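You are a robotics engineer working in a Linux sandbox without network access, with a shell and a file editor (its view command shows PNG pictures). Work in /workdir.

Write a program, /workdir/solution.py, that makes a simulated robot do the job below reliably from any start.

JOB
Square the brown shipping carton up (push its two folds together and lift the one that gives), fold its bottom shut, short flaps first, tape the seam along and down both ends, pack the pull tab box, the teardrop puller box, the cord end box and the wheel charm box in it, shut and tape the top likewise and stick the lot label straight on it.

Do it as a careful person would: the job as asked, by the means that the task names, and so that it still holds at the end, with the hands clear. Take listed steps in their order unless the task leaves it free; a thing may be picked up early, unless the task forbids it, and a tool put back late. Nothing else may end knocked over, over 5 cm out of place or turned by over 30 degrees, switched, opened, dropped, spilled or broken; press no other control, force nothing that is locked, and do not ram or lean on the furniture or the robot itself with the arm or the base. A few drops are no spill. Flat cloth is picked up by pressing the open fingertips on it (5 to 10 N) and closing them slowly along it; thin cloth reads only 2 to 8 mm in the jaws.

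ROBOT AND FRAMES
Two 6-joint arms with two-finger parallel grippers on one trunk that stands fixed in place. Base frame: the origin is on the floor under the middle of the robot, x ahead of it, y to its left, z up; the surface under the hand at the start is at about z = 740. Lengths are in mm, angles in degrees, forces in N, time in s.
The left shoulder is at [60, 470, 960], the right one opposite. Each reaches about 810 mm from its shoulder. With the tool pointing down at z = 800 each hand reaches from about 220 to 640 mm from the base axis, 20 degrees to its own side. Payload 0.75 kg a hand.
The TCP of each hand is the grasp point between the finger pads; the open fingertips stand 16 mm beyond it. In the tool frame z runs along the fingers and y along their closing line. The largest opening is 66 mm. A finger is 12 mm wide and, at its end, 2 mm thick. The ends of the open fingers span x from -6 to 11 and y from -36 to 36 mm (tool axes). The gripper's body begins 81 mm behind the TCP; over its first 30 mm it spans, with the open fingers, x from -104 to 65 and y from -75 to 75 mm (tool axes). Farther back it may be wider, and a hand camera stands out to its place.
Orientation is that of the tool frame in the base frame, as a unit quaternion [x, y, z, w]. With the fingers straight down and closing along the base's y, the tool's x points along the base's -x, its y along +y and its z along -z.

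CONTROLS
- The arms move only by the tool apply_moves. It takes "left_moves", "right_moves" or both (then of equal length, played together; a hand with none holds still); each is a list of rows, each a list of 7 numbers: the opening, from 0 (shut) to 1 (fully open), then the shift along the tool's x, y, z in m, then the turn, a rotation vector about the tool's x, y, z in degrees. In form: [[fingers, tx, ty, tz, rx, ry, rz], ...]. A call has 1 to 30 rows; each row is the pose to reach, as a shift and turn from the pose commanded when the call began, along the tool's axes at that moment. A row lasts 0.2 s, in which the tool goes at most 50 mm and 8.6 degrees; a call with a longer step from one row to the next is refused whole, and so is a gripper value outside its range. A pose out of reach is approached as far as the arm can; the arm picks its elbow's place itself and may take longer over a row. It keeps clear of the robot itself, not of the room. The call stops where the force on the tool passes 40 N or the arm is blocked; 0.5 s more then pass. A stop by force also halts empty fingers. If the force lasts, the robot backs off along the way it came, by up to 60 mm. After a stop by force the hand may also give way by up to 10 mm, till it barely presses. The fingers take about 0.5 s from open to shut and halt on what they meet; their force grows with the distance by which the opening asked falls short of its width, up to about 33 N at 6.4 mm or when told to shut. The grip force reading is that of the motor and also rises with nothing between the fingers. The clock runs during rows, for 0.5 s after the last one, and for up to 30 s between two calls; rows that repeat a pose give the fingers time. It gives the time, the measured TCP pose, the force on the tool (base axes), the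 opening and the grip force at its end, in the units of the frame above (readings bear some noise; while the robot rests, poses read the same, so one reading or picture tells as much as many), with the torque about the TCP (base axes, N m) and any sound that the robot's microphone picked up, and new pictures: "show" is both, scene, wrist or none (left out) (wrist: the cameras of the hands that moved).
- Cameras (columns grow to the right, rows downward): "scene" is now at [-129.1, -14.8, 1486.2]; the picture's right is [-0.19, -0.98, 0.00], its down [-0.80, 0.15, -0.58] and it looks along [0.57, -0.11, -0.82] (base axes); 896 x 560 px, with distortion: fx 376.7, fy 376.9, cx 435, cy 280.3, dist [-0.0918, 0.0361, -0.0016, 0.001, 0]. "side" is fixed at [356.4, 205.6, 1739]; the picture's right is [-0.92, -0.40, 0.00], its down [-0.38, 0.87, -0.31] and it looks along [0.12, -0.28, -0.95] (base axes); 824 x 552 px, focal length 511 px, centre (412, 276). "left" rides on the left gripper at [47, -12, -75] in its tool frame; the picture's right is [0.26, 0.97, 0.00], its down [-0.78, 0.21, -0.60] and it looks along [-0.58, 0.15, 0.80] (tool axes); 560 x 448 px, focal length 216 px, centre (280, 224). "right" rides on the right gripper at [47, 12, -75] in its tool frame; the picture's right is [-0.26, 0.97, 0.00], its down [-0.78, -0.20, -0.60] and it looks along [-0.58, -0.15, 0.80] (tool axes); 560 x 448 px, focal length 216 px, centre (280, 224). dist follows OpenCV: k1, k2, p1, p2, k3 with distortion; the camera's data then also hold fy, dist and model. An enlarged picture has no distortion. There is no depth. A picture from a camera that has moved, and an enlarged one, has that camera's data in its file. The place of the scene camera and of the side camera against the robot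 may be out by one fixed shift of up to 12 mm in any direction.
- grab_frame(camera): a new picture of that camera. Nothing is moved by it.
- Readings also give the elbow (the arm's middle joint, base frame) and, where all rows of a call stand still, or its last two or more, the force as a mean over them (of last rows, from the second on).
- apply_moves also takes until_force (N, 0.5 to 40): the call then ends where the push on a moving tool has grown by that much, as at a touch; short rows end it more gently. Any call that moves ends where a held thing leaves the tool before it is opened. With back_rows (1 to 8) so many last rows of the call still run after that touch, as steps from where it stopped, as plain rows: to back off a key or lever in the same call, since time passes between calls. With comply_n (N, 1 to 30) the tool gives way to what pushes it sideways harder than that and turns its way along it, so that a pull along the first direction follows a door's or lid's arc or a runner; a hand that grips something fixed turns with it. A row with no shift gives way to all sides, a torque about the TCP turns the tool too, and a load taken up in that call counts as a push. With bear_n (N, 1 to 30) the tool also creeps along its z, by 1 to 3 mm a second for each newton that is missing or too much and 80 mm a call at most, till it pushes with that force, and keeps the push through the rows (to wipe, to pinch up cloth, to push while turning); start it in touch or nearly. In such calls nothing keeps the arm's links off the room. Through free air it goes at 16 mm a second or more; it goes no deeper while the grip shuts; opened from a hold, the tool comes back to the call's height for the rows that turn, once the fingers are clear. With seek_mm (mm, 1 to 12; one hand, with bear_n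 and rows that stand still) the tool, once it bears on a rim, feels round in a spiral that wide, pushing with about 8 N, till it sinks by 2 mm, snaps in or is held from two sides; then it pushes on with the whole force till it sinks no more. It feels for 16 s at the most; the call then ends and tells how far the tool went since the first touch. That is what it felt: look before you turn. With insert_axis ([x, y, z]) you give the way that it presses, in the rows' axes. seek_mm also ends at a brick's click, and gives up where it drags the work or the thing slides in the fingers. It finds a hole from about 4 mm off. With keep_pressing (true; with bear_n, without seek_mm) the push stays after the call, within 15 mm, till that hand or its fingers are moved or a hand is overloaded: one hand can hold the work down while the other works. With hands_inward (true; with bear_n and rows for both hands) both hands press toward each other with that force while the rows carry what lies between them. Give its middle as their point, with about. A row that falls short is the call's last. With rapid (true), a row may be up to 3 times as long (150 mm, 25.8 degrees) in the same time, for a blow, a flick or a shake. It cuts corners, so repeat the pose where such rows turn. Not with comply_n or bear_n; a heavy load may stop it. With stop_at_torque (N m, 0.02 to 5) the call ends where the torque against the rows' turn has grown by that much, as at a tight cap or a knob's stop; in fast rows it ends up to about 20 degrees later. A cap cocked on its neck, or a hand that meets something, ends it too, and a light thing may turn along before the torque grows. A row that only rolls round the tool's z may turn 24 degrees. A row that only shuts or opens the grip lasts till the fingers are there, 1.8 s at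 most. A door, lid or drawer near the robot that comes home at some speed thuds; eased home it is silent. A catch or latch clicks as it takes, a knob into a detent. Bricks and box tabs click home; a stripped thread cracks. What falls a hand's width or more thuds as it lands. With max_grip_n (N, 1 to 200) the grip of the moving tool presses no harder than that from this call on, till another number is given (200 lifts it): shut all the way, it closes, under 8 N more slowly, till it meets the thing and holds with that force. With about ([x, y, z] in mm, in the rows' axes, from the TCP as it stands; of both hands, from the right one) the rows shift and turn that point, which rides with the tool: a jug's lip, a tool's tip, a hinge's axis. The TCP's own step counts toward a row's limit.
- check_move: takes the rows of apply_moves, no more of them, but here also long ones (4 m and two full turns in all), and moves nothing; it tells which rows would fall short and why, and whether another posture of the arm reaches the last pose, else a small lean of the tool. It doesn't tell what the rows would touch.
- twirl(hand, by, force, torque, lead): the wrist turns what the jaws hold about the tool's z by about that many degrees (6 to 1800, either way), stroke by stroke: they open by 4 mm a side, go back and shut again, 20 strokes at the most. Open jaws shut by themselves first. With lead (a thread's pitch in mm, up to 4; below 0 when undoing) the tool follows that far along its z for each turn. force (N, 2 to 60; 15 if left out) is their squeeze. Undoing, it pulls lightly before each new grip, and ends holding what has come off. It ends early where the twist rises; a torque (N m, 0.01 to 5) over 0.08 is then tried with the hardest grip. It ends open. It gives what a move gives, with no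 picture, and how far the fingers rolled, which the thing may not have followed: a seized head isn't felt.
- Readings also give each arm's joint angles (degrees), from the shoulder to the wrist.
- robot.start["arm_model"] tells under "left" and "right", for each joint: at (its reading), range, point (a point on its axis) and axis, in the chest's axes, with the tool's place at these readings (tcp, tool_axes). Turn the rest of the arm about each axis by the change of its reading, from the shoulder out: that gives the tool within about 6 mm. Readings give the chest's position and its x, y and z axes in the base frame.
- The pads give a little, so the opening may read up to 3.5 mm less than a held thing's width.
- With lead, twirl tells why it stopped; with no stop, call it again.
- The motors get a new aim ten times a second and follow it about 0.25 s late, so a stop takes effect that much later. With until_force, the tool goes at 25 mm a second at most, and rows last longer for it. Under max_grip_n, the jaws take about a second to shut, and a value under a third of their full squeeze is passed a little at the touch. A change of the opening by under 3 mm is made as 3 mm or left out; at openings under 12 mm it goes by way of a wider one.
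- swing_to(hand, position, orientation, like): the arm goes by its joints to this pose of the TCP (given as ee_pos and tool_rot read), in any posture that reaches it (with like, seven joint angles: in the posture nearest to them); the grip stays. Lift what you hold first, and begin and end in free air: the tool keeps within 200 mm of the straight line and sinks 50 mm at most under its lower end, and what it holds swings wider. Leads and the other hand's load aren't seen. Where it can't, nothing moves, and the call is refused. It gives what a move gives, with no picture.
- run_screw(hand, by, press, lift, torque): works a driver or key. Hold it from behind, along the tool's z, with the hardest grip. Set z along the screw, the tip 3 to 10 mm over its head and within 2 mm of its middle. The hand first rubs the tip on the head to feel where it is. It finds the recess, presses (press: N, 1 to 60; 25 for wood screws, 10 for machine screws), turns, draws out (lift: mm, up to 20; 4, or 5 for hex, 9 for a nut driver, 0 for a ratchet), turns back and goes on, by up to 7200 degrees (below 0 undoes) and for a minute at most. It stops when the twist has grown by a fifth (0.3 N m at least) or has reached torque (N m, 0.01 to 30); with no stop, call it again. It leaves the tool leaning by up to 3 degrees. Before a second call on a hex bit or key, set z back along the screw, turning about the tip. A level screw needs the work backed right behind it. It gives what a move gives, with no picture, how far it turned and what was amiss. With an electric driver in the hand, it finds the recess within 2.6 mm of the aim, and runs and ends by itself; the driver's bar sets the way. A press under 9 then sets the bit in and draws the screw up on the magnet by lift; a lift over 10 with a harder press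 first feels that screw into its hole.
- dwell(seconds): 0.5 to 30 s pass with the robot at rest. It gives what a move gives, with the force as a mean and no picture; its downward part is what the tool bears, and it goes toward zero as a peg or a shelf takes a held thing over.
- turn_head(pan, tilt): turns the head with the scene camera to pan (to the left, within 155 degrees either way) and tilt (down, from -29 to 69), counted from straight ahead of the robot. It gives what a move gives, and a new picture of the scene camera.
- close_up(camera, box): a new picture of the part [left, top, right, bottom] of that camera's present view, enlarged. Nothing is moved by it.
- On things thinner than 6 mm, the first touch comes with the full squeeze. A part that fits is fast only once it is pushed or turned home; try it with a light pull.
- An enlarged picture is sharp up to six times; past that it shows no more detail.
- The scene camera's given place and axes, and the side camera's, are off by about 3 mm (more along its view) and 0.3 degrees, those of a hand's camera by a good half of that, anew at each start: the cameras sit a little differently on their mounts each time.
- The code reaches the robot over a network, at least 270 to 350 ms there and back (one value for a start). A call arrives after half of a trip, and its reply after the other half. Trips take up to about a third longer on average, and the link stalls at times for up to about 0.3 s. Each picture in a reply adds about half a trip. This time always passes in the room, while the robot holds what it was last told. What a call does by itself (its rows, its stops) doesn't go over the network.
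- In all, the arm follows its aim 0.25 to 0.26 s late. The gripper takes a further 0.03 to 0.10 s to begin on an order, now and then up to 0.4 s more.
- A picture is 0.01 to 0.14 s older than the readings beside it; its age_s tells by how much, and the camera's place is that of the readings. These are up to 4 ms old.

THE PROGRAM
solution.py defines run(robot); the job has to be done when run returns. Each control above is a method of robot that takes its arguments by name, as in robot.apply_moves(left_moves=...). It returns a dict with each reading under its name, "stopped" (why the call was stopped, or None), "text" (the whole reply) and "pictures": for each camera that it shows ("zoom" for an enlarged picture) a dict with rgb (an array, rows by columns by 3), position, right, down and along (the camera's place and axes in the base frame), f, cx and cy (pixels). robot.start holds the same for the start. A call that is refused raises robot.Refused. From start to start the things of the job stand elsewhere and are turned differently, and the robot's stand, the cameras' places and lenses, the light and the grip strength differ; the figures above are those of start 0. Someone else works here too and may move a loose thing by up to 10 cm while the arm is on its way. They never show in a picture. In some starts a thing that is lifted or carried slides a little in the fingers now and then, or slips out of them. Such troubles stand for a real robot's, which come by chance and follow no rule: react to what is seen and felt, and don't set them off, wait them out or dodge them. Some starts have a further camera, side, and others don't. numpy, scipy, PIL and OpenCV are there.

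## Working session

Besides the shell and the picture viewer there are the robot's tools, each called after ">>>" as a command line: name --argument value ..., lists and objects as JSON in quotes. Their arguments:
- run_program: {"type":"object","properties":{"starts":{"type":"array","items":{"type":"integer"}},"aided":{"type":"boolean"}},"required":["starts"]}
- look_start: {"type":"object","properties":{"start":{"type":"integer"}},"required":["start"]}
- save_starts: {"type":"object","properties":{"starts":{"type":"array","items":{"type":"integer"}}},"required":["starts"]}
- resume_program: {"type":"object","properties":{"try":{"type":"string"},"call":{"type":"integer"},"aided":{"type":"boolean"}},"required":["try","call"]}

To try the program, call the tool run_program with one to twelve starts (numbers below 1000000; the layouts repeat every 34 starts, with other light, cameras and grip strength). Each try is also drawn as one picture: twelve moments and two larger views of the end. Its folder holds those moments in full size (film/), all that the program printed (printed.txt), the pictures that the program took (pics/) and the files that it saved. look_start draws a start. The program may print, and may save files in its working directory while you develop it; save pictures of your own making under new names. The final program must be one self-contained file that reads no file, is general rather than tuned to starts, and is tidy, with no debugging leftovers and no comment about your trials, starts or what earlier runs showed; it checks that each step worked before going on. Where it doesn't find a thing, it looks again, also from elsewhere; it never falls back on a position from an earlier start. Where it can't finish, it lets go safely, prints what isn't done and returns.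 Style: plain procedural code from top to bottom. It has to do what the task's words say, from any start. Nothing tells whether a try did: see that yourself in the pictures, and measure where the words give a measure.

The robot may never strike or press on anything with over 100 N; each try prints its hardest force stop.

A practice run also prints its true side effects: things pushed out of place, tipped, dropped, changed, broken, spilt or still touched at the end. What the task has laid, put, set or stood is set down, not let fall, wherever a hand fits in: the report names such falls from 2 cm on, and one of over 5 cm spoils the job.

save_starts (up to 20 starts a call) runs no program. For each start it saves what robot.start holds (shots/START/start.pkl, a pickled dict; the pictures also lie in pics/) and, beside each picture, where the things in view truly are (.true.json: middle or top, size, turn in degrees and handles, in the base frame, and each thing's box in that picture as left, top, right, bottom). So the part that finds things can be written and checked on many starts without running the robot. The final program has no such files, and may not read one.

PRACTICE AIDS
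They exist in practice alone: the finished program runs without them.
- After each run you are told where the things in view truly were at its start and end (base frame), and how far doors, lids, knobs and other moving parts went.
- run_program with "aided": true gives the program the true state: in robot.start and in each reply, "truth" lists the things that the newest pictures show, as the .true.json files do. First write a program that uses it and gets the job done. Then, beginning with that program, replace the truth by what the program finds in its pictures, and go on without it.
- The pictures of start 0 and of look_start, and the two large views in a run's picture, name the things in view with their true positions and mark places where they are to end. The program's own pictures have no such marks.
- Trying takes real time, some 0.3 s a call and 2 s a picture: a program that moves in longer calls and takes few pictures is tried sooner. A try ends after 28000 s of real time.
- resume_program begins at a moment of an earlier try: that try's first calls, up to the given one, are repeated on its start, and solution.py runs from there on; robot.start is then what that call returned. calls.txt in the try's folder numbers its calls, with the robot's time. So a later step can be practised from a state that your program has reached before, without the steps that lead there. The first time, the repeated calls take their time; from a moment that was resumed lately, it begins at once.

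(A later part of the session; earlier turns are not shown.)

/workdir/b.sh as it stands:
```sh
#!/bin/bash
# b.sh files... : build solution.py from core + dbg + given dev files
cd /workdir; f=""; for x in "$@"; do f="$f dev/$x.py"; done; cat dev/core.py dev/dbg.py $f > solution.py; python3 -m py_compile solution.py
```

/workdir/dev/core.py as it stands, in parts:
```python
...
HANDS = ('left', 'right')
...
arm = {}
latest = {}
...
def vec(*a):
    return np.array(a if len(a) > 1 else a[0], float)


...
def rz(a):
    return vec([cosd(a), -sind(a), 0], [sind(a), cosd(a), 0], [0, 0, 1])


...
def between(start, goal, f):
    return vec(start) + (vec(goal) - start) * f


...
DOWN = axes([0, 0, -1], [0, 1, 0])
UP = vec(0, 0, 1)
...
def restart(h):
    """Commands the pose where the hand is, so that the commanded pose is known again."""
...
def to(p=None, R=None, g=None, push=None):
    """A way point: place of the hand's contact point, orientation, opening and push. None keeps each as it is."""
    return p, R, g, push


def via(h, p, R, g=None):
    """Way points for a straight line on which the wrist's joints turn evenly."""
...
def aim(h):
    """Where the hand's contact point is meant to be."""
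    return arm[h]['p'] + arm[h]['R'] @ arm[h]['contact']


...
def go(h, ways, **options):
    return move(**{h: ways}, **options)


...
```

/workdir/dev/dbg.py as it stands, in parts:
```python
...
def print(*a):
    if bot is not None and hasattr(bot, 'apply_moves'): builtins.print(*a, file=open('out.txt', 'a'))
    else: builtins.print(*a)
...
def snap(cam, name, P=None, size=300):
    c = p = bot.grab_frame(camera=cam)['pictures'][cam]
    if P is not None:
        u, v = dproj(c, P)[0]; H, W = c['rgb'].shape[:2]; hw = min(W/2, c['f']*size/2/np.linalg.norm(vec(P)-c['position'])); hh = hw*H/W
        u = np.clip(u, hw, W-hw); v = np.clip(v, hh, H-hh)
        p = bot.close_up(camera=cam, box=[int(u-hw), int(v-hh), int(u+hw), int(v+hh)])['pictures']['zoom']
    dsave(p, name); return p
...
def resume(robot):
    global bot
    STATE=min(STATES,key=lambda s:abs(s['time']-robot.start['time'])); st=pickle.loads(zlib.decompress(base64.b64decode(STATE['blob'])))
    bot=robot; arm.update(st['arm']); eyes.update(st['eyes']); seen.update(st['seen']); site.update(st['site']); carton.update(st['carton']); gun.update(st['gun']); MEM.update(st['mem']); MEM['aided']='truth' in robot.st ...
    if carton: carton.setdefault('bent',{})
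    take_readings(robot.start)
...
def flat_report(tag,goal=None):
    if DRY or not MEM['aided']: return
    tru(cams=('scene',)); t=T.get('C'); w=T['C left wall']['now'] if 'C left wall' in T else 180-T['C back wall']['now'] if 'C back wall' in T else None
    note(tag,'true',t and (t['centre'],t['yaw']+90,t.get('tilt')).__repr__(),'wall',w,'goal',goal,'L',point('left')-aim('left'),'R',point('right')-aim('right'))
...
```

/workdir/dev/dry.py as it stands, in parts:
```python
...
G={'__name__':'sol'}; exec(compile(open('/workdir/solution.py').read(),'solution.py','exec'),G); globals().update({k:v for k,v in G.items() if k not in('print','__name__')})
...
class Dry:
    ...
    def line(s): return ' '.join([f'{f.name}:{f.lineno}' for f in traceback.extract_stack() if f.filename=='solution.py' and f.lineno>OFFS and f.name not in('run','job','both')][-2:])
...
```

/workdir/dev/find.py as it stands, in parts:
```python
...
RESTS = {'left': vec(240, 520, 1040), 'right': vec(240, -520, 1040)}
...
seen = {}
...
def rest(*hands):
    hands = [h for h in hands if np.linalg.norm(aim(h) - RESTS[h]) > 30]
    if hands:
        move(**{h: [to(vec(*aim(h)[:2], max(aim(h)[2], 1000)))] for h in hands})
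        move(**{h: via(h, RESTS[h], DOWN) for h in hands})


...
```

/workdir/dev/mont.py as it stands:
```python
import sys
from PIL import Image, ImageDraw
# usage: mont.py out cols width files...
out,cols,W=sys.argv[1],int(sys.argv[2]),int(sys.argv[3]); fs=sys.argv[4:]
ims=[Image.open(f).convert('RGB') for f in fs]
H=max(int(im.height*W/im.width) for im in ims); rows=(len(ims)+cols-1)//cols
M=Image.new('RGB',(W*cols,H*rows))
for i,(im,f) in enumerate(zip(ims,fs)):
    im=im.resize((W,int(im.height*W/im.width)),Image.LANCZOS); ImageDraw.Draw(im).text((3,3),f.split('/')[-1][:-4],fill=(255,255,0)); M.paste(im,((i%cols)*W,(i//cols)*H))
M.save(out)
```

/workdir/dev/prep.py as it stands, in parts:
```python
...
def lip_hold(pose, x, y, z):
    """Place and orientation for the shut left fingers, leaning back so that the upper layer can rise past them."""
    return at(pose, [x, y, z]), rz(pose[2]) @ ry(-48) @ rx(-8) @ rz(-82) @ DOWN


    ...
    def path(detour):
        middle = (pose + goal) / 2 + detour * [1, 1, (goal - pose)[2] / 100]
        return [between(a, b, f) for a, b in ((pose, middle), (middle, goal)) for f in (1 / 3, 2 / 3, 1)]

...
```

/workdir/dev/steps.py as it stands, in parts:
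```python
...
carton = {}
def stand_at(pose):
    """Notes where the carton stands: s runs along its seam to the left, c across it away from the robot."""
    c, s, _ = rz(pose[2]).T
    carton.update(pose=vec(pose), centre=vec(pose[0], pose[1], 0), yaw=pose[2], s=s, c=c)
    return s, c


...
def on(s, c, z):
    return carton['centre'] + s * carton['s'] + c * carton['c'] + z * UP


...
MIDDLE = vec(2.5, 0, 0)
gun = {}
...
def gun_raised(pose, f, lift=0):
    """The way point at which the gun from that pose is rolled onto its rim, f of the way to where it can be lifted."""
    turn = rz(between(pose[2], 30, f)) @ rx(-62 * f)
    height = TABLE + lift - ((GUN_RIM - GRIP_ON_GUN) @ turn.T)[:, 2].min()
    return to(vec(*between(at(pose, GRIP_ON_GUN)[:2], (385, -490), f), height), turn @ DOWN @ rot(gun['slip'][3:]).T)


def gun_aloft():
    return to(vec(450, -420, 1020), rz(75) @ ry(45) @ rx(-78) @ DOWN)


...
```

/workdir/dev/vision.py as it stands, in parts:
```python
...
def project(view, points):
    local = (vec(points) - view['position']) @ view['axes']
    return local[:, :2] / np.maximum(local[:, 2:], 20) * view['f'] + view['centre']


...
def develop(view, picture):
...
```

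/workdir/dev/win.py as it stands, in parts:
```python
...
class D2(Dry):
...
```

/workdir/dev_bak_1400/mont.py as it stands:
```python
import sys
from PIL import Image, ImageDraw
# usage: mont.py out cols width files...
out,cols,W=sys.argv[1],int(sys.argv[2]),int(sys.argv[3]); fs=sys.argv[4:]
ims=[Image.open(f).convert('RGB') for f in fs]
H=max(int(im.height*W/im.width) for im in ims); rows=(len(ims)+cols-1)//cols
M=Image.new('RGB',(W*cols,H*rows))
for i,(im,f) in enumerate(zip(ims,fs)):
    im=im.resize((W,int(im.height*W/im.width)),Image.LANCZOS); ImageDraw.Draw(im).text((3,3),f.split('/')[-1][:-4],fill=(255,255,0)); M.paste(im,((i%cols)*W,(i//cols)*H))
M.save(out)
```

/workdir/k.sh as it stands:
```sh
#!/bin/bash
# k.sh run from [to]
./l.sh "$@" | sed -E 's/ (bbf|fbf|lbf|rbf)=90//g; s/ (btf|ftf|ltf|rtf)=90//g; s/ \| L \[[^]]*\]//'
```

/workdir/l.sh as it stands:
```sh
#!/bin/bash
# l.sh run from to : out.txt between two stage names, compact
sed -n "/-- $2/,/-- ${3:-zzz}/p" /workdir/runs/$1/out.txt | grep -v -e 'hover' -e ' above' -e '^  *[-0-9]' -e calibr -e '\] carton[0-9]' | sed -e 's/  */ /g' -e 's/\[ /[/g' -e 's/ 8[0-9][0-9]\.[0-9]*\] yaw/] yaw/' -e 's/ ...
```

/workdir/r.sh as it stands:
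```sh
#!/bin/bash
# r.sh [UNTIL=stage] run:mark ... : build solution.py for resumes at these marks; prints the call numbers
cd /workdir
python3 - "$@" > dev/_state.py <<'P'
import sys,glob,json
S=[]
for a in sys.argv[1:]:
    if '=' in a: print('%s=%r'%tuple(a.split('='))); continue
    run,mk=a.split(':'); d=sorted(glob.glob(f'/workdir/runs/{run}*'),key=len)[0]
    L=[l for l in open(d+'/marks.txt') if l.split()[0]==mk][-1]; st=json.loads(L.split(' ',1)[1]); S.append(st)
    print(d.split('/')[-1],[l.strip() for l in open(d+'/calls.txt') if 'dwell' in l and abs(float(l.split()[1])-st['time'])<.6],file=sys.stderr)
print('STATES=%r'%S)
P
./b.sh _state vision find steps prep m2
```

```bash
cd /workdir && for d in runs/088_start* runs/086_start*; do echo $(basename $d) $(grep -h "lip in" $d/out.txt | tail -1) $(grep -h "left true" $d/out.txt | tail -1| cut -c1-62) $(grep -A1 "leave_lip" $d/log.txt | tail -3 | sed -E 's/.* l \[/[/; s/\|.*//; s/ e\[.*F/ F/; s/ w.*//' | tr '\n' ' '); done; cat dev/sweep.py
```

```text
088_start34 [352] lip in 0 3.5 [428] left true ([486.0, -84.0, 742.0], -36.0, 0) wall 70.0 go [388 -106 754] F[6 -11 -10] [375 -99 764] F[6 -12 -12] [386 -36 900] F[4 -12 -5]
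088_start35 [366] lip in 25 3.9 [441] left true ([461.0, -104.0, 742.0], -26.0, 0) wall 70.7 g [378 -64 757] F[5 -12 -10] [366 -58 767] F[5 -11 -10] [378 9 900] F[3 -6 -6]
088_start36 [459] lip in 25 3.4 [535] left true ([435.0, -130.0, 742.0], -27.0, 0) wall 72.5 g [352 -102 759] F[6 -14 -12] [339 -96 769] F[5 -15 -10] [351 -29 900] F[6 -12 -7]
088_start37 [322] lip in 25 4.9 [378] left true ([478.0, -106.0, 742.0], -1.0, 0) wall 84.4 go [359 -86 756] F[5 -16 -10] [345 -85 766] F[5 -17 -10] [329 -23 900] F[4 -12 -5]
088_start38 [374] lip in 0 4.4 [451] left true ([486.0, -124.0, 742.0], -10.0, 0) wall 90.4 g [372 -105 758] F[7 -17 -10] [358 -102 768] F[5 -18 -10] [351 -43 900] F[4 -14 -6]
088_start41
088_start42 [365] lip in 50 3.9 [442] left true ([492.0, -203.0, 742.0], -19.0, 0) wall 89.9 g [396 -117 757] F[5 -16 -11] [383 -112 767] F[4 -11 -9] [387 -47 900] F[6 -14 -6]
088_start45 [313] lip in 50 3.9 [391] left true ([456.0, -146.0, 742.0], -31.0, 0) wall 74.3 g [377 -91 756] F[6 -16 -12] [364 -86 766] F[6 -15 -11] [372 -23 900] F[5 -12 -5]
088_start46 [278] lip in 0 5.0 [354] left true ([481.0, -103.0, 742.0], -23.0, 0) wall 67.0 g [381 -85 758] F[6 -12 -11] [368 -79 768] F[6 -12 -11] [382 -13 900] F[5 -11 -5]
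088_start47 [334] lip in 25 5.1 [390] left true ([478.0, -104.0, 742.0], -1.0, 0) wall 83.6 go [360 -76 757] F[6 -18 -10] [346 -76 767] F[6 -18 -10] [330 -16 900] F[5 -15 -5]
088_start48 [299] lip in 25 3.8 [374] left true ([506.0, -146.0, 742.0], -13.0, 0) wall 88.2 g [390 -97 758] F[7 -18 -10] [376 -94 768] F[4 -16 -10] [388 -33 900] F[6 -13 -5]
088_start49 [265] lip in 50 3.7 [323] left true ([512.0, -124.0, 742.0], -2.0, 0) wall 84.3 go [394 -72 756] F[6 -16 -10] [380 -72 766] F[6 -16 -10] [365 -10 900] F[5 -13 -5]
086_start35 [336] lip in 50 7.5 [411] left true ([445.0, -106.0, 742.0], -28.0, 0) wall 75.9 g [372 -41 757] F[4 -11 -10] [359 -36 767] F[5 -11 -10] [365 25 900] F[6 -11 -6]
086_start39 [358] lip in 50 4.7 [433] left true ([477.0, -154.0, 742.0], -13.0, 0) wall 89.7 g [369 -79 755] F[6 -15 -11] [355 -76 765] F[5 -15 -8] [355 -9 900] F[4 -13 -5]
086_start40 [282] lip in 25 4.4 [377] left true ([446.0, -233.0, 742.0], -28.0, 0) wall 91.9 g [355 -153 757] F[6 -18 -12] [342 -147 767] F[5 -18 -11] [348 -92 900] F[5 -16 -6]
086_start43 [316] lip in 0 3.7 [392] left true ([502.0, -73.0, 742.0], -10.0, 0) wall 89.6 go [388 -56 756] F[7 -13 -10] [374 -54 766] F[5 -14 -10] [368 14 900] F[5 -12 -6]
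086_start44 [314] lip in 50 3.6 [391] left true ([502.0, -154.0, 742.0], -8.0, 0) wall 88.5 go [390 -91 758] F[7 -17 -10] [376 -88 768] F[7 -18 -10] [370 -25 900] F[6 -16 -4]
086_start49 [257] lip in 50 3.6 [312] left true ([513.0, -123.0, 742.0], -3.0, 0) wall 84.5 go [395 -71 756] F[6 -16 -9] [381 -70 766] F[6 -16 -9] [367 -7 900] F[5 -13 -4]
086_start52 [291] lip in 50 3.4 [368] left true ([449.0, -204.0, 742.0], -50.0, 0) wall 73.4 g [382 -133 756] F[7 -14 -12] [370 -126 766] F[5 -12 -11] [392 -59 900] F[5 -13 -6]
086_start54 [294] lip in 50 3.2 [369] left true ([470.0, -203.0, 742.0], -20.0, 0) wall 89.6 g [380 -115 757] F[6 -15 -10] [367 -110 767] F[5 -15 -10] [370 -47 900] F[4 -12 -5]
"""hand point cloud (tool frame)"""
import numpy as np
def _b(xs,ys,zs,d=8):
    g=lambda a:np.linspace(a[0],a[1],int(abs(a[1]-a[0])/d)+2)
    P=np.array([(x,y,z) for x in g(xs) for y in g(ys) for z in g(zs)]); return P
def cloud(g=1):
    P=[_b((-22,30),(-75,75),(-108,-81)),_b((45,65),(-15,15),(-95,-73)),_b((-104,0),(-22,22),(-140,-100)),_b((-30,30),(-30,30),(-200,-108),15)]
    for z in np.arange(16,-82,-6):
        f=np.clip((16-z)/74,0,1); t=2+min(16-z,60)*.36
        for s in(1,-1): P.append(_b((-3-25*f,8+20*f),(s*33*g,s*(33*g+t)),(z,z)))
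    return np.vstack(P)
```

```bash
cd /workdir && awk '$2>=335 && $2<=356' runs/088_start46/calls.txt | cut -c1-100; ./r.sh 088_start46:square; cat > dev/x1.py <<'E'
def run(robot):
    resume(robot)
    for h in HANDS: arm[h]['g']=latest[h+'_gripper_width']/66
    arm['left']['contact'], arm['right']['contact'] = vec(6, 2, 16), vec(2.5, -33, 16)
    flat_report('start')
    for h in HANDS: restart(h)
    pose=vec(489.9,-134,-26.5); ahead, across, _ = rz(pose[2]).T
    flat_report('restart'); snap('scene','s0',vec(420,-100,830),450)
    p0,p1=aim('left'),lip_hold(pose,-150,60,900)[0]
    for i,f in enumerate((.2,.4,.6,.8,1)):
        go('left',to(between(p0,p1,f))); flat_report(f'f{f}'); snap('scene',f's{i+1}',vec(420,-100,830),450)
    go('right',[to(aim('right') - 25 * across + 25 * UP), to(aim('right') - 60 * across + 100 * UP)]); flat_report('right')
    go('left',to(vec(*aim('left')[:2],1000))); flat_report('up')
    for w in via('left',RESTS['left'],DOWN)[:4]:
        go('left',w); flat_report('via')
E
./b.sh _state vision find steps prep x1
```

```text
208 335.6 s apply_moves
209 335.9 s grab_frame
210 336.4 s close_up
211 336.9 s grab_frame
212 337.4 s grab_frame
213 340.4 s apply_moves
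214 343.1 s apply_moves
215 345.5 s apply_moves
216 347.2 s apply_moves
217 353.9 s apply_moves
218 354.2 s grab_frame
219 355.7 s dwell
220 356.0 s close_up088_start46 ['167 257.0 s dwell']
```

>>> resume_program --try "088_start46" --call 214 --aided true

```text
start 46: the program ran to its end; ended at 373 s after 38 calls; force stops 0; side effects: none; picture: runs/089_start46/film.png
truly, at the start (base frame, mm): pull tab box middle [364.0, 106.0, 757.0], turned 28.0 degrees; brown shipping carton inside top [450.0, -115.0, 818.0], turned -116.0 degrees; teardrop puller box middle [399.0, 221.0, 757.0], turned -42.0 degrees; cord end box middle [513.0, 79.0, 757.0], turned 103.0 degrees; wheel charm box middle [497.0, 215.0, 757.0], turned 95.0 degrees; lot label middle [645.0, 171.0, 815.0], turned -101.0 degrees; brown shipping carton back bottom flap middle [345.0, -231.0, 751.0], turned to 0.0 degrees (shut 90.0, open 0.0); brown shipping carton front bottom flap middle [410.0, -96.0, 742.0], turned to 0.0 degrees (shut 90.0, open 0.0); brown shipping carton left bottom flap middle [429.0, -66.0, 748.0], turned to 0.0 degrees (shut 90.0, open 0.0); brown shipping carton back wall middle [420.0, -267.0, 751.0], turned to 178.0 degrees (shut 90.0, open 0.0); brown shipping carton left wall middle [501.0, -101.0, 748.0], turned to 2.0 degrees (shut 90.0, open 0.0); brown shipping carton back top flap middle [496.0, -304.0, 751.0], turned to 0.0 degrees (shut 90.0, open 0.0); brown shipping carton front top flap middle [561.0, -169.0, 742.0], turned to 0.0 degrees (shut 90.0, open 0.0); brown shipping carton left top flap middle [573.0, -136.0, 748.0], turned to 0.0 degrees (shut 90.0, open 0.0); label feeder middle [670.0, 166.0, 777.0], turned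 -101.0 degrees
truly, at the end (base frame, mm): brown shipping carton middle [492.0, -83.0, 742.0], turned -121.0 degrees; pull tab box middle [394.0, 292.0, 757.0], turned -90.0 degrees; teardrop puller box middle [318.0, 293.0, 757.0], turned 91.0 degrees; cord end box middle [392.0, 409.0, 757.0], turned 90.0 degrees; wheel charm box middle [316.0, 408.0, 757.0], turned 90.0 degrees; lot label middle [645.0, 171.0, 815.0], turned -101.0 degrees; brown shipping carton right wall middle [428.0, -193.0, 817.0], turned to 77.8 degrees (shut 90.0, open 0.0); brown shipping carton right top flap middle [496.0, -234.0, 816.0], turned to -0.1 degrees (shut 90.0, open 0.0); brown shipping carton right bottom flap middle [359.0, -153.0, 816.0], turned to -0.0 degrees (shut 90.0, open 0.0); brown shipping carton back wall middle [476.0, -111.0, 892.0], turned to 102.2 degrees (shut 90.0, open 0.0); brown shipping carton back top flap middle [549.0, -153.0, 892.0], turned to 0.1 degrees (shut 90.0, open 0.0); brown shipping carton back bottom flap middle [404.0, -68.0, 893.0], turned to -1.2 degrees (shut 90.0, open 0.0); brown shipping carton left bottom flap middle [473.0, 40.0, 818.0], turned to -0.8 degrees (shut 90.0, open 0.0); brown shipping carton left wall middle [541.0, -1.0, 817.0], turned to 77.8 degrees (shut 90.0, open 0.0); brown shipping carton front bottom flap middle [420.0, -41.0, 742.0], turned to 1.0 degrees (shut 90.0, open 0.0); brown shipping carton front top flap middle [565.0, -126.0, 742.0], turned to 0.9 degrees (shut 90.0, open 0.0)
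truly, parts that move: brown shipping carton back bottom flap turns from 90 (shut) to 0 (open) degrees: 0 at the start, -1.2 to 0 on the way, -1.2 at the end; brown shipping carton front bottom flap turns from 90 (shut) to 0 (open) degrees: 0 at the start, -0.1 to 3.4 on the way, 1 at the end; brown shipping carton left bottom flap turns from 90 (shut) to 0 (open) degrees: 0 at the start, -0.9 to 0 on the way, -0.8 at the end; brown shipping carton back wall turns from 90 (shut) to 0 (open) degrees: 178 at the start, 46.1 to 178 on the way, 102.2 at the end; brown shipping carton left wall turns from 90 (shut) to 0 (open) degrees: 2 at the start, 2 to 133.9 on the way, 77.8 at the end; brown shipping carton back top flap turns from 90 (shut) to 0 (open) degrees: 0 at the start, 0 to 0.1 on the way, 0.1 at the end; brown shipping carton front top flap turns from 90 (shut) to 0 (open) degrees: 0 at the start, 0 to 3.8 on the way, 0.9 at the end; brown shipping carton left top flap turns from 90 (shut) to 0 (open) degrees: 0 at the start, 0 to 0 on the way, 0 at the end
```

```bash
cd /workdir && cat runs/089_start46/out.txt | cut -c1-150; cd runs/089_start46; python3 ../../dev/mont.py ../../v/a.png 3 430 s0.png s1.png s2.png s3.png s4.png s5.png
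```

```text
[343] start true ([473.0, -125.0, 747.0], -28.0, 3) wall 84.4 goal None L [ 132.  -600.9 -272.7] R [ 147.2  286.8 -171. ]
[346] restart true ([474.0, -126.0, 749.0], -28.0, 4) wall 84.1 goal None L [-0.4 -0.3  1.5] R [-0.4 -0.2 -0.2]
[348] f0.2 true ([475.0, -112.0, 764.0], -29.0, 10) wall 86.7 goal None L [ 0.1  1.1 -2.5] R [-0.5  0.3  1.5]
[351] f0.4 true ([481.0, -94.0, 787.0], -30.0, 20) wall 89.7 goal None L [ 3.1  3.1 -2.4] R [-0.1  0.6  2.9]
[354] f0.6 true ([486.0, -85.0, 742.0], -28.0, 0) wall 77.5 goal None L [ 2.8  1.2 -0. ] R [-0.2  0.8  3.2]
[357] f0.8 true ([489.0, -84.0, 742.0], -29.0, 1) wall 77.6 goal None L [-1.  -2.5  0.8] R [-0.3  0.8  3.4]
[360] f1 true ([492.0, -83.0, 742.0], -31.0, 0) wall 77.8 goal None L [1.8 0.6 1.2] R [-0.4  0.7  3.3]
[364] right true ([492.0, -83.0, 742.0], -31.0, 0) wall 77.8 goal None L [1.3 1.8 0.5] R [-2.1  0.4  0.1]
[366] up true ([492.0, -83.0, 742.0], -31.0, 0) wall 77.8 goal None L [1.3 0.4 1.3] R [-2.   0.1  1.1]
[367] via true ([492.0, -83.0, 742.0], -31.0, 0) wall 77.8 goal None L [-0.  -1.9  0.3] R [-1.9  0.3  1.6]
[369] via true ([492.0, -83.0, 742.0], -31.0, 0) wall 77.8 goal None L [ 1.5 -0.7  0.9] R [-1.6  0.3  2.1]
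[371] via true ([492.0, -83.0, 742.0], -31.0, 0) wall 77.8 goal None L [-0.8  0.4  0.3] R [-1.3  0.5  2.7]
[373] via true ([492.0, -83.0, 742.0], -31.0, 0) wall 77.8 goal None L [-0.  -0.7  1.1] R [-1.2  0.5  3.1]
```

View /workdir/v/a.png

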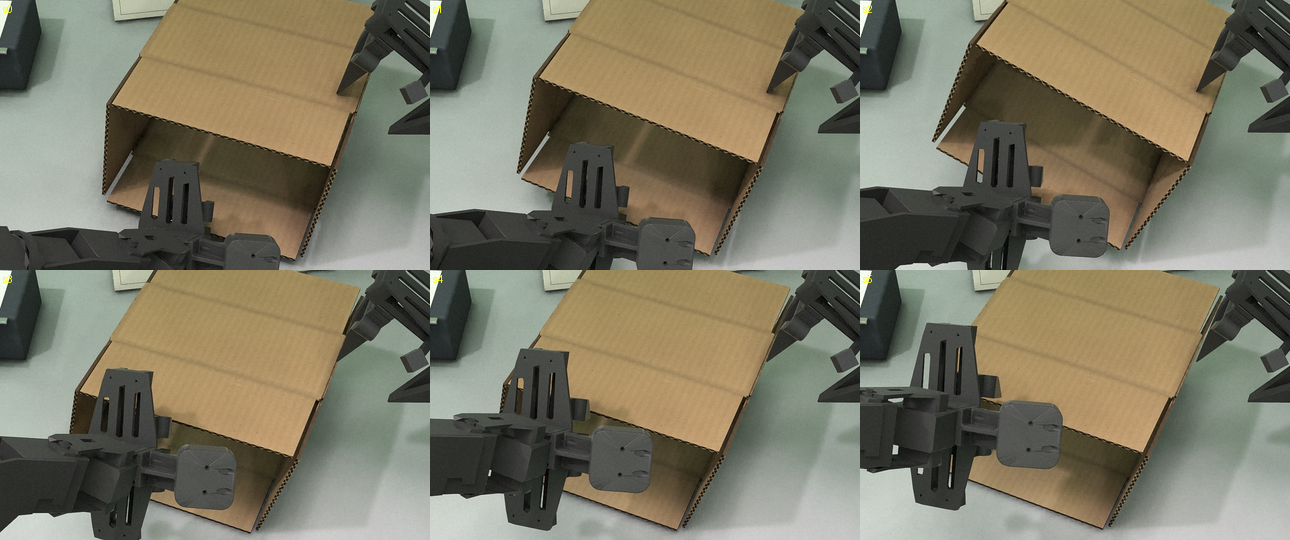

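```bash
cd /workdir; ./b.sh vision find steps prep m2; cat > dev/win2.py <<'E'
import sys,pickle,numpy as np
lams=[float(a) for a in sys.argv[1:]]
exec(open('/workdir/dev/win.py').read().split("if __name__")[0])
def test(pose,top,lam):
    d=D2(st); d.on=False; d.Q={h:[] for h in HANDS}
    for h in HANDS: restart(h)
    carton.clear(); stand_at(vec(pose)); carton.update(top=top,bent={}); gun['slip']=vec(0,0,0,0,4-lam,0)
    G['see_gun_in_hand']=lambda:0
    rest(*HANDS); arm['right'].update(contact=MIDDLE,holds='tape gun'); seen['tape gun']=vec(450,-535,0)
    go('right',via('right',*gun_raised(seen['tape gun'],1,60)[:2])); go('right',gun_aloft()); G['hold_shut']()
    d.on=True; G['tape_seam']()
    L,R=vec(d.Q['left']),vec(d.Q['right'])
    return L[:,8].min(),R[:,8].min(),R[:,8].max(),np.abs(R[:,9]).max(),np.abs(R[:,11]).max(),R[:,10].min()
from multiprocessing import Pool
def row(a):
    lam,top,yaw,y=a
    return f'{lam:.0f} {top} {yaw} {y} '+' | '.join(f"{x}: "+' '.join(f'{v:3.0f}' for v in test((x,y,yaw),top,lam)) for x in (355,378,400))
with Pool(8) as P:
    for r in P.map(row,[(lam,top,yaw,y) for lam in lams for top in (836,) for yaw in (7,14,21,28) for y in (-115,-90,-65)]): print(r)
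E
nproc; time python3 dev/win2.py 0 15
```

```text
2
0 836 7 -115 355:  36  36 155 131 138  61 | 378:  36  36 152 136 138  58 | 400:  36  36 149 141 138  55
0 836 7 -90 355:  36  36 152 127 138  63 | 378:  36  36 149 131 138  60 | 400:  36  36 146 135 138  57
0 836 7 -65 355:  42  36 147 123 138  63 | 378:  36  36 145 127 138  61 | 400:  36  36 142 131 138  58
0 836 14 -115 355:  44  49 155 150 128  52 | 378:  36  48 151 154 129  50 | 400:  36  47 148 158 129  48
0 836 14 -90 355:  53  36 151 144 136  54 | 378:  42  36 148 148 137  52 | 400:  36  36 145 152 137  50
0 836 14 -65 355:  60  36 147 139 138  56 | 378:  50  36 144 143 138  53 | 400:  39  36 141 146 138  51
0 836 21 -115 355:  61  66 152 168 120  46 | 378:  52  65 148 172 120  45 | 400:  42  65 144 175 120  43
0 836 21 -90 355:  67  54 149 162 126  47 | 378:  60  54 146 165 125  46 | 400:  51  53 142 169 126  44
0 836 21 -65 355:  73  39 146 156 133  49 | 378:  66  39 142 159 133  47 | 400:  58  37 141 163 133  45
0 836 28 -115 355:  72  79 149 175 112  42 | 378:  65  79 145 175 112  42 | 400:  58  79 143 175 112  41
0 836 28 -90 355:  78  70 146 175 117  43 | 378:  72  70 143 175 117  42 | 400:  65  70 142 175 116  41
0 836 28 -65 355:  83  60 144 172 122  43 | 378:  77  60 142 175 122  42 | 400:  71  59 141 175 122  41
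15 836 7 -115 355:  36  53 156 138 120  63 | 378:  36  51 153 143 120  63 | 400:  36  49 149 147 121  62
15 836 7 -90 355:  36  37 152 134 127  63 | 378:  36  36 149 138 128  63 | 400:  36  36 146 142 129  63
15 836 7 -65 355:  42  36 148 131 131  63 | 378:  36  36 145 135 131  63 | 400:  36  36 142 138 131  63
15 836 14 -115 355:  44  67 155 154 112  59 | 378:  36  66 151 158 111  58 | 400:  36  65 147 161 111  56
15 836 14 -90 355:  53  56 151 149 117  61 | 378:  42  55 148 153 117  59 | 400:  36  53 144 156 117  57
15 836 14 -65 355:  60  42 148 145 124  62 | 378:  50  40 144 149 124  60 | 400:  39  38 141 152 124  58
15 836 21 -115 355:  61  79 152 170 104  55 | 378:  52  79 148 173 103  54 | 400:  42  78 144 175 103  53
15 836 21 -90 355:  67  70 149 164 108  56 | 378:  60  70 145 167 108  54 | 400:  51  69 142 170 107  53
15 836 21 -65 355:  73  60 146 159 114  56 | 378:  66  59 142 163 113  55 | 400:  58  58 141 165 113  53
15 836 28 -115 355:  72  90 148 175  97  53 | 378:  65  90 145 175  96  52 | 400:  58  89 143 175  95  52
15 836 28 -90 355:  78  82 145 175 100  53 | 378:  72  82 143 175  99  52 | 400:  65  81 142 175  98  51
15 836 28 -65 355:  83  74 144 173 105  53 | 378:  77  73 142 175 104  51 | 400:  71  73 141 175 103  50
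real	1m3.010s
user	2m2.621s
sys	0m0.417s
```

```bash
cd /workdir && for d in runs/088_start* runs/087*; do for st in gunb gunt; do echo -n "$(basename $d) $st $(grep -B4 -e "-- $st" $d/out.txt | grep 'carton[0-9]' | tail -1 | cut -d']' -f2 | cut -c10-45)   "; done; echo; done | grep "\["; grep -h calibrated -A1 runs/088*/out.txt | tr -d '\n' | sed 's/\[[0-9]*\] calibrated/\n/g' | awk '{gsub(/\[/,""); gsub(/\]/,""); if (NF>30) print "L", $16,$17,$18,$19,$20,$21, "|",$22,$23,$24, " R",$31,$32,$33,$34,$35,$36,"|",$37,$38,$39}'
```

```text
088_start34 gunb  [373.6 -87.7  24.7  -3.2   088_start34 gunt    
088_start35 gunb  [376.2 -97.4  27.9  -1.3   088_start35 gunt  [380.5 -95.9  21.2   0.3   
088_start36 gunb  [ 374.8 -106.1   25.7   -0.9   088_start36 gunt    
088_start37 gunb  [370.1 -99.9  27.7  -2.1   088_start37 gunt  [381.4 -98.9  20.9  -1.8   
088_start38 gunb  [373.1 -97.3  23.2  -1.5   088_start38 gunt  [379.6 -94.8  20.    1.6   
088_start42 gunb  [ 370.8 -101.2   22.7   -2.3   088_start42 gunt    
088_start45 gunb  [383.3 -95.7  23.8  -2.6   088_start45 gunt  [382.6 -93.1  20.4   0.2   
088_start47 gunb  [ 366.4 -100.4   29.    -2.9   088_start47 gunt    
088_start48 gunb  [ 377.8 -100.2   25.2   -2.2   088_start48 gunt    
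088_start49 gunb  [376.1 -88.2  28.7  -1.7   088_start49 gunt  [400.3 -83.1  21.8  -0.9   
087_start43 gunb  [ 367.6 -100.3   26.2   -0.6   087_start43 gunt  [379.4 -96.3  21.3   0.7   
L -1.7 -0.4 -0.5 6.2 1.4 1. | 4.1 3.9 -4.2  R 1.4 0.3 -0.1 -4. -1.2 0. | -4.4 -1.2 1.8
L -0.4 -0.1 -0. 1.7 0.2 1.6 | -1.2 2.7 -1.5  R 0.8 -0.2 -0. -0.5 0.8 1.5 | 1.1 -5.1 -2.1
L 0. -0.1 0.5 0.7 -2.3 -0.4 | -6.1 1.7 2.8  R 0. -0.2 0.3 -0.8 1.6 4.4 | 3.5 0. -3.2
L 0.9 0.4 -0.3 -1.7 -0.5 1.8 | -0.3 -1.2 1.4  R 0.7 0.1 -0. -3.2 0.6 0.2 | -0.4 1.8 -3.3
L 0.6 0. -0.1 0. -1.1 -3.6 | 2.7 1.9 -0.6  R 0. 0.2 0.1 -0.8 -0.8 0.2 | -1. -1.7 2.2
L -0.7 -0.5 0.8 2.4 0.8 4.8 | 3.4 3. 0.3  R 0.4 -0.5 -0.3 2.1 -1.6 -0.4 | -7.1 -7.2 -5.7
L -0.2 -0.6 -0.3 1.8 -0.1 2.2 | -1.2 5. -5.  R 0.2 0.1 0. 0.4 -0.1 1.8 | -0.5 -2.8 2.4
L 0.6 0.3 0.1 -1.6 1.1 -0.7 | 1.1 2.2 0.1  R 0.8 -0.6 0.5 -1.5 -1. -1.7 | -6.4 -0.9 -3.
L 0.9 0.4 -0.2 -2.1 -0.9 0.9 | -6.1 0.1 0.1  R -0.6 0.1 0.6 0.4 1.2 -0.5 | -1.1 1.3 2.1
L 2. 0.1 -0.5 -5.2 -1.7 -2.3 | -4.7 -0.2 -2.3  R -1.5 -0.1 0.3 4.7 1.5 0.7 | 5.3 -1.5 0.6
L -0.8 -0.1 -0.1 3.4 2.6 -2.6 | 2.5 4.3 -2.  R 0.5 -0.3 -0.2 1.2 -0.3 2. | -5.3 -6.6 -5.6
L 1.2 0.3 0.1 -3. -0.4 -2. | -0.3 -2.3 0.4  R 0.5 -0.1 0.1 -1.3 0.5 -0.2 | -0. -1.3 -2.7
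```

```bash
cd /workdir && grep -H -e "Trying again" runs/08[0-8]*/out.txt | sed -E 's/runs\///; s/\/out.txt:Trying again, as//' | cut -c1-90 | awk '{k=$1; $1=""; a[k]=a[k] ";" substr($0,1,45)} END{for(k in a) print k, a[k]}' | sort | cut -c1-230; echo; for d in runs/088* runs/086* ; do grep -B1 -h "let_go" $d/log.txt | grep -v let_go | grep -E "take_box|put_box" | cut -c1-110 | sed "s/^/$(basename $d) /"; done
```

```text
080_start35 ; the left fingers slipped off the carton.; the carton does not look as it should.; the carton does not look as it should.
080_start39 ; the carton does not look as it should.; the carton does not look as it should.; the carton does not look as it should.
080_start40 ; the cord end box was not gripped.; the carton does not look as it should.; the carton does not look as it should.; the carton does not look as it should.
080_start44 ; the carton does not look as it should.; the tape did not stick on an end wall.; the tape did not stick on an end wall.
080_start49 ; the carton does not look as it should.; the carton does not look as it should.
080_start52 ; the tape did not stick on an end wall.; the tape did not stick on an end wall.
080_start54 ; the left fingers slipped off the carton.; stopped in row 13 (right hand): the force on
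086_start35 ; the flaps do not lie flat.; a pose was out of reach.; a pose was out of reach.
086_start39 ; the flaps do not lie flat.; a pose was out of reach.; stopped in row 3 (right hand): the force on 
086_start40 ; the flaps do not lie flat.; a pose was out of reach.; the tape gun was not found.
086_start43 ; the pull tab box was not gripped.; the flaps do not lie flat.; a pose was out of reach.; the tape gun was not found.
086_start44 ; the flaps do not lie flat.; the flaps do not lie flat.
086_start49 ; the flaps do not lie flat.; a pose was out of reach.; the tape gun was not found.
086_start52 ; the flaps do not lie flat.; a pose was out of reach.; the tape gun was not found.
086_start54 ; the flaps do not lie flat.; a pose was out of reach.; a pose was out of reach.
087_start43 ; the cord end box slipped out of the hand.
088_start34 ; the teardrop puller box was not gripped.; there is no room to grip the pull tab box.; there is no room to grip the pull tab box.
088_start35 ; the tape gun was held up.; the tape gun was held up.
088_start36 ; the carton does not look as it should.; stopped in row 2 (left hand): the force on t; stopped in row 3 (left hand): the force on t
088_start38 ; the wheel charm box was not gripped.; the pull tab box slipped out of the hand.; stopped in row 7 (right hand): the force on 
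088_start41 ; the cord end box was not gripped.; the flat carton could not be slid to a free ; a pose was out of reach.
088_start42 ; the pull tab box was not gripped.; the pull tab box was not found.
088_start45 ; stopped in row 2 (left hand): the force on t
088_start46 ; the right flap was not gripped.; the right flap was not gripped.
088_start47 ; a pose was out of reach.; a pose was out of reach.
088_start48 ; the tape gun slipped out of the hand.; the tape gun was not gripped.
088_start49 ; stopped in row 2 (right hand): the force on ; the tape gun was not found.

088_start34 164 park_boxes:1896 park_box:1883 take_box:1810 l [418 153 750] e[-0.5 1.1 -3.4] r[-0 -0 1] F[-2 2 2] w0.6 q[4
088_start38 134 park_boxes:1896 park_box:1883 take_box:1810 l [503 249 750] e[-2 0.4 -1.6] r[0 0 0] F[-3 2 2] w0.0 q[27 34
088_start38 225 park_boxes:1896 park_box:1884 put_box:1822 l [329 201 811] e[1 -0.9 -0.1] r[-0 -0 -0] F[0 -1 2] w0.0 q[54 
088_start41 247 park_boxes:1896 park_box:1883 take_box:1810 l [437 24 750] e[-0.4 2.3 -2.4] r[-0 -0 0] F[-3 4 2] w0.0 q[53
088_start42 825 pack_box:1476 take_box:1810 l [512 273 760] e[0.1 -0.1 -1.6] r[-0 -0 -1] F[1 -0 3] w0.0 q[16 40 89 26 49 -
086_start43 119 park_boxes:1862 park_box:1849 take_box:1776 l [337 137 754] e[-0 1.6 -1 ] r[0 0 -0] F[1 -1 2] w0.0 q[57 29
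```

```bash
cd /workdir && cat dev/t16.py dev/t18.py; ls runs/088*/end*.pkl | wc -l; cat > dev/t19.py <<'E'
import sys,glob,pickle,numpy as np,cv2
sys.path.insert(0,'/workdir'); from solution import *
def load(f):
    d=pickle.load(open(f,'rb')); rgb=cv2.imdecode(d['png'],1)
    return develop(dict(d),dict(rgb=rgb,f=d['f'],cx=d['centre'][0],cy=d['centre'][1]))
tiles=[]
for f in sorted(sum([glob.glob(f'/workdir/runs/{r}*/end*.pkl') for r in sys.argv[1:]],[])):
    v=load(f); t=v['truth']; stand_at(t['pose'])
    P=vec([on(t['end']*113,y,t['top']-z) for z in np.arange(-10,75,.75) for y in np.arange(-45,45,.75)])
    px=project(v,P).astype(np.float32).reshape(-1,120,2)
    im=cv2.remap(v['rgb'],px[...,0]-.5,px[...,1]-.5,cv2.INTER_LINEAR); g=np.clip(im.astype(float)*130/np.percentile(im,70),0,255).astype(np.uint8).copy()
    cv2.putText(g,f.split('start')[1].replace('/end',' ')[:7],(2,108),0,.45,(255,255,255),1)
    for z in (0,20,40,60): cv2.line(g,(0,int((z+10)/.75)),(6,int((z+10)/.75)),(0,255,255),1)
    tiles.append(g)
while len(tiles)%10: tiles.append(tiles[0]*0)
Image.fromarray(np.vstack([np.hstack(tiles[i:i+10]) for i in range(0,len(tiles),10)])).save('/workdir/v/a.png')
E
python3 dev/t19.py 088
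```

```text
import pickle,glob,sys,builtins
for f in ('core','vision','find','steps','prep'): exec(open(f'/workdir/dev/{f}.py').read())
np.set_printoptions(precision=1,suppress=True,linewidth=200)
def loadview(p):
    d=pickle.load(open(p,'rb')); v=dict(d); im=cv2.imdecode(d['png'],1)
    return develop(v,dict(rgb=im,f=d['f'],cx=d['centre'][0],cy=d['centre'][1]))
res=[]
def noteview(tag,view,mask,parts,shape,support,guess): res.append((shape,support))
if __name__=='__main__':
  for run,n,top,bent in [('075_start29',6,909,{}),('075_start29',7,909,{}),('075_start29',8,909,{}),('075_start29',9,909,{'right':1}),('075_start29',16,836,{}),('075_start29',18,836,{}),('075_start29',22,836,{}),('075_start29',24,836,{'right':1}),('075_start6',6,909,{}),('075_start6',8,909,{}),('075_start6',9,909,{'right':1}),('075_start0',7,909,{}),('075_start0',9,909,{'right':1})]:
    v=loadview(f'/workdir/runs/{run}/carton{n:02d}.pkl'); look=lambda *a:v; carton.update(top=top,bent=bent); T=v['truth']
    see_carton(standing,[40,40,15,4],T['guess']); t=T.get('C inside') or {}
    print(run,n,'old',T['pose'],'new',res[-1][0],'%.2f'%res[-1][1],'true',t.get('top'),t.get('yaw'))
  def note(*a): print(*a)
  DRY=False
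  for run,n,top in [('080_start44',14,909),('080_start52',13,909),('075_start29',11,909),('075_start29',26,836),('075_start6',11,909),('075_start0',13,909),('075_start29',29,836)]:
    v=loadview(f'/workdir/runs/{run}/carton{n:02d}.pkl'); look=lambda *a:v; carton.update(top=top,bent=dict.fromkeys(FLAPS))
    g=[l for l in open(f'/workdir/runs/{run}/out.txt') if f'carton{n:02d}' in l][0].split('[')[2].split(']')[0]; stand_at(vec(list(map(float,g.split())))[:3]); print(run,n,gapes())
import sys; sys.path.insert(0,'/workdir/dev')
src=open('/workdir/dev/t16.py').read().split("if __name__")[0]; exec(src)
def note(*a): print(*a)
DRY=False
for n,pose in ((17,(380.4,47.5,-2.3)),(18,(380.4,47.5,-2.3)),(16,(381.3,-98.2,22.5))):
    v=loadview(f'/workdir/runs/087_start43/carton{n:02d}.pkl'); look=lambda *a:v; carton.update(top=909,bent=dict.fromkeys(FLAPS)); stand_at(vec(pose))
    see_carton(standing,[40,40,15,4],np.r_[pose,0]); print(res[-1]); taped_share(909)
22
```

View /workdir/v/a.png

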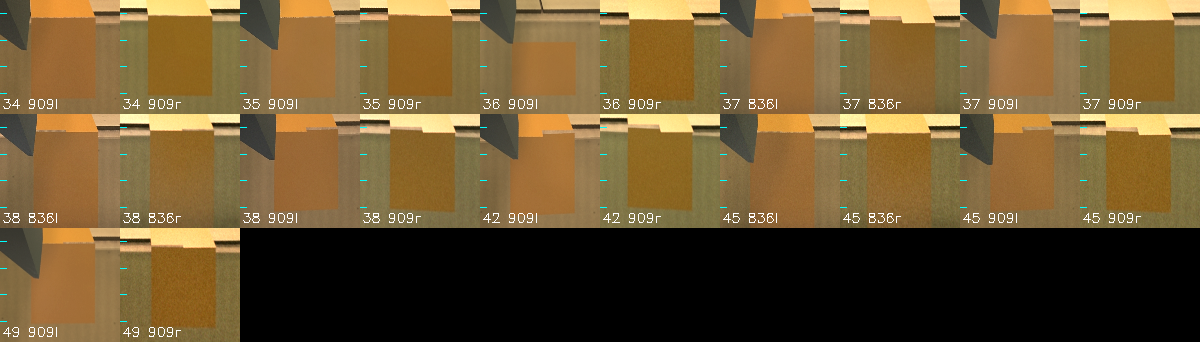

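```bash
cd /workdir && CUT=140 ./k.sh 088_start36 gunb flip | grep -v "gun true" | head -90; python3 dev/mont.py v/a.png 2 600 runs/088_start36/taped909.png runs/088_start37/taped909.png
```

```text
[717] -- gunb
clasped t=743 d [-1.6 4.4] yaw 0.5 tilt 1 bbf=51 fbf=51 lbf=87 rbf=87 R [-2.3 3.5 2.4] 
down t=747 d [-1.6 6.8] yaw 0.1 bbf=51 fbf=51 lbf=87 rbf=87 R [-2.3 5.2 3.9] 
shut t=768 d [1.6 5.7] yaw -0.6 btf=2 R [0.3 0.7 -0.7] 
[768] gapes 105.4 100.0
[792] gun20 [-2.5 -0.7 -0.4 -0.3 7.8 0. ] share 0.72
[800] gun22 [-3.3 -0.6 0.1 0. 7.5 0.2] share 0.66
gun t=809 d [0.1 3.8] yaw -0.0 R [-2.2 0.7 -0.1] roller [-139.9 -2.6 856.2] a 92
[812] wall-46 F 3.6 w 23.0 pry 0.0
[814] wall-46 F 3.4 w 24.1 pry -5.0
[816] wall-46 F 4.0 w 25.6 pry -10.0
[818] wall-46 F 4.7 w 26.6 pry -14.8
[819] wall-46 F 4.8 w 27.4 pry -17.0
[821] wall-46 F 5.1 w 28.1 pry -19.0
 >> heard: rip
[823] wall-30 F 4.6 w 28.4 pry -19.0
[824] wall-14 F 4.6 w 28.4 pry -19.0
 >> heard: rip
[826] wall2 F 4.6 w 28.4 pry -19.0
over t=831 d [0.1 3.8] yaw -0.1 R [-1.2 2.3 1.9] roller [-96.8 0.9 920.8] a 91
 >> heard: rip
edge t=834 d [-0.2 3.6] yaw -0.0 R [2.1 3. 6.6] roller [-84.7 2.6 920.5] a 92
 >> heard: rip, rip
half t=845 d [-0. 3.9] yaw 0.0 R [4.7 2.2 6.6] roller [12.2 -2.3 920.5] a 93
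 >> heard: rip
s60 t=849 d [0.1 3.9] yaw -0.0 R [-3. -7.2 -4.3] roller [32.1 -0.4 919.5] a 54
 >> heard: rip
s92 t=851 d [0.4 4.1] yaw -0.0 R [1.4 -10. -11.4] roller [66.5 -2.6 921. ] a 39
 >> heard: rip
s112 t=854 d [0.3 4.4] yaw -0.2 btf=2 R [2.2 -9.5 -11.9] roller [88. -4. 920.9] a 37
s132 t=856 d [0.3 4.6] yaw -0.1 btf=2 R [6.7 -3.9 -8.2] roller [143.3 -2.1 899.5] a 50
beyond t=860 d [0.3 4.6] yaw -0.1 btf=2 R [0.9 4.9 8.3] roller [137.6 7.7 896.3] a 39
 >> stopped in row 5 (left hand): the force on the tool passed its limit at 40 N 
[868] wall-12 F 2.7 w 24.5 pry 0.0
[870] wall-12 F 3.2 w 25.9 pry 5.0
[871] wall-12 F 3.6 w 27.4 pry 10.0
 >> heard: snap, rip
[873] wall-12 F 4.4 w 28.8 pry 15.0
 >> heard: rip
[875] wall-30 F 4.4 w 28.8 pry 15.0
[877] wall-52 F 4.4 w 28.8 pry 15.0
 >> heard: snap
taped t=888 d [0.1 2.9] yaw 0.1 R [-1.3 6.6 7.4] roller [172.2 -1.2 948.7] a 81
[897] gun23 [-16.5 -0.4 -1.3 0.3 3. 0.3] share 0.68
[919] seam 96.2
[936] -- flip
```

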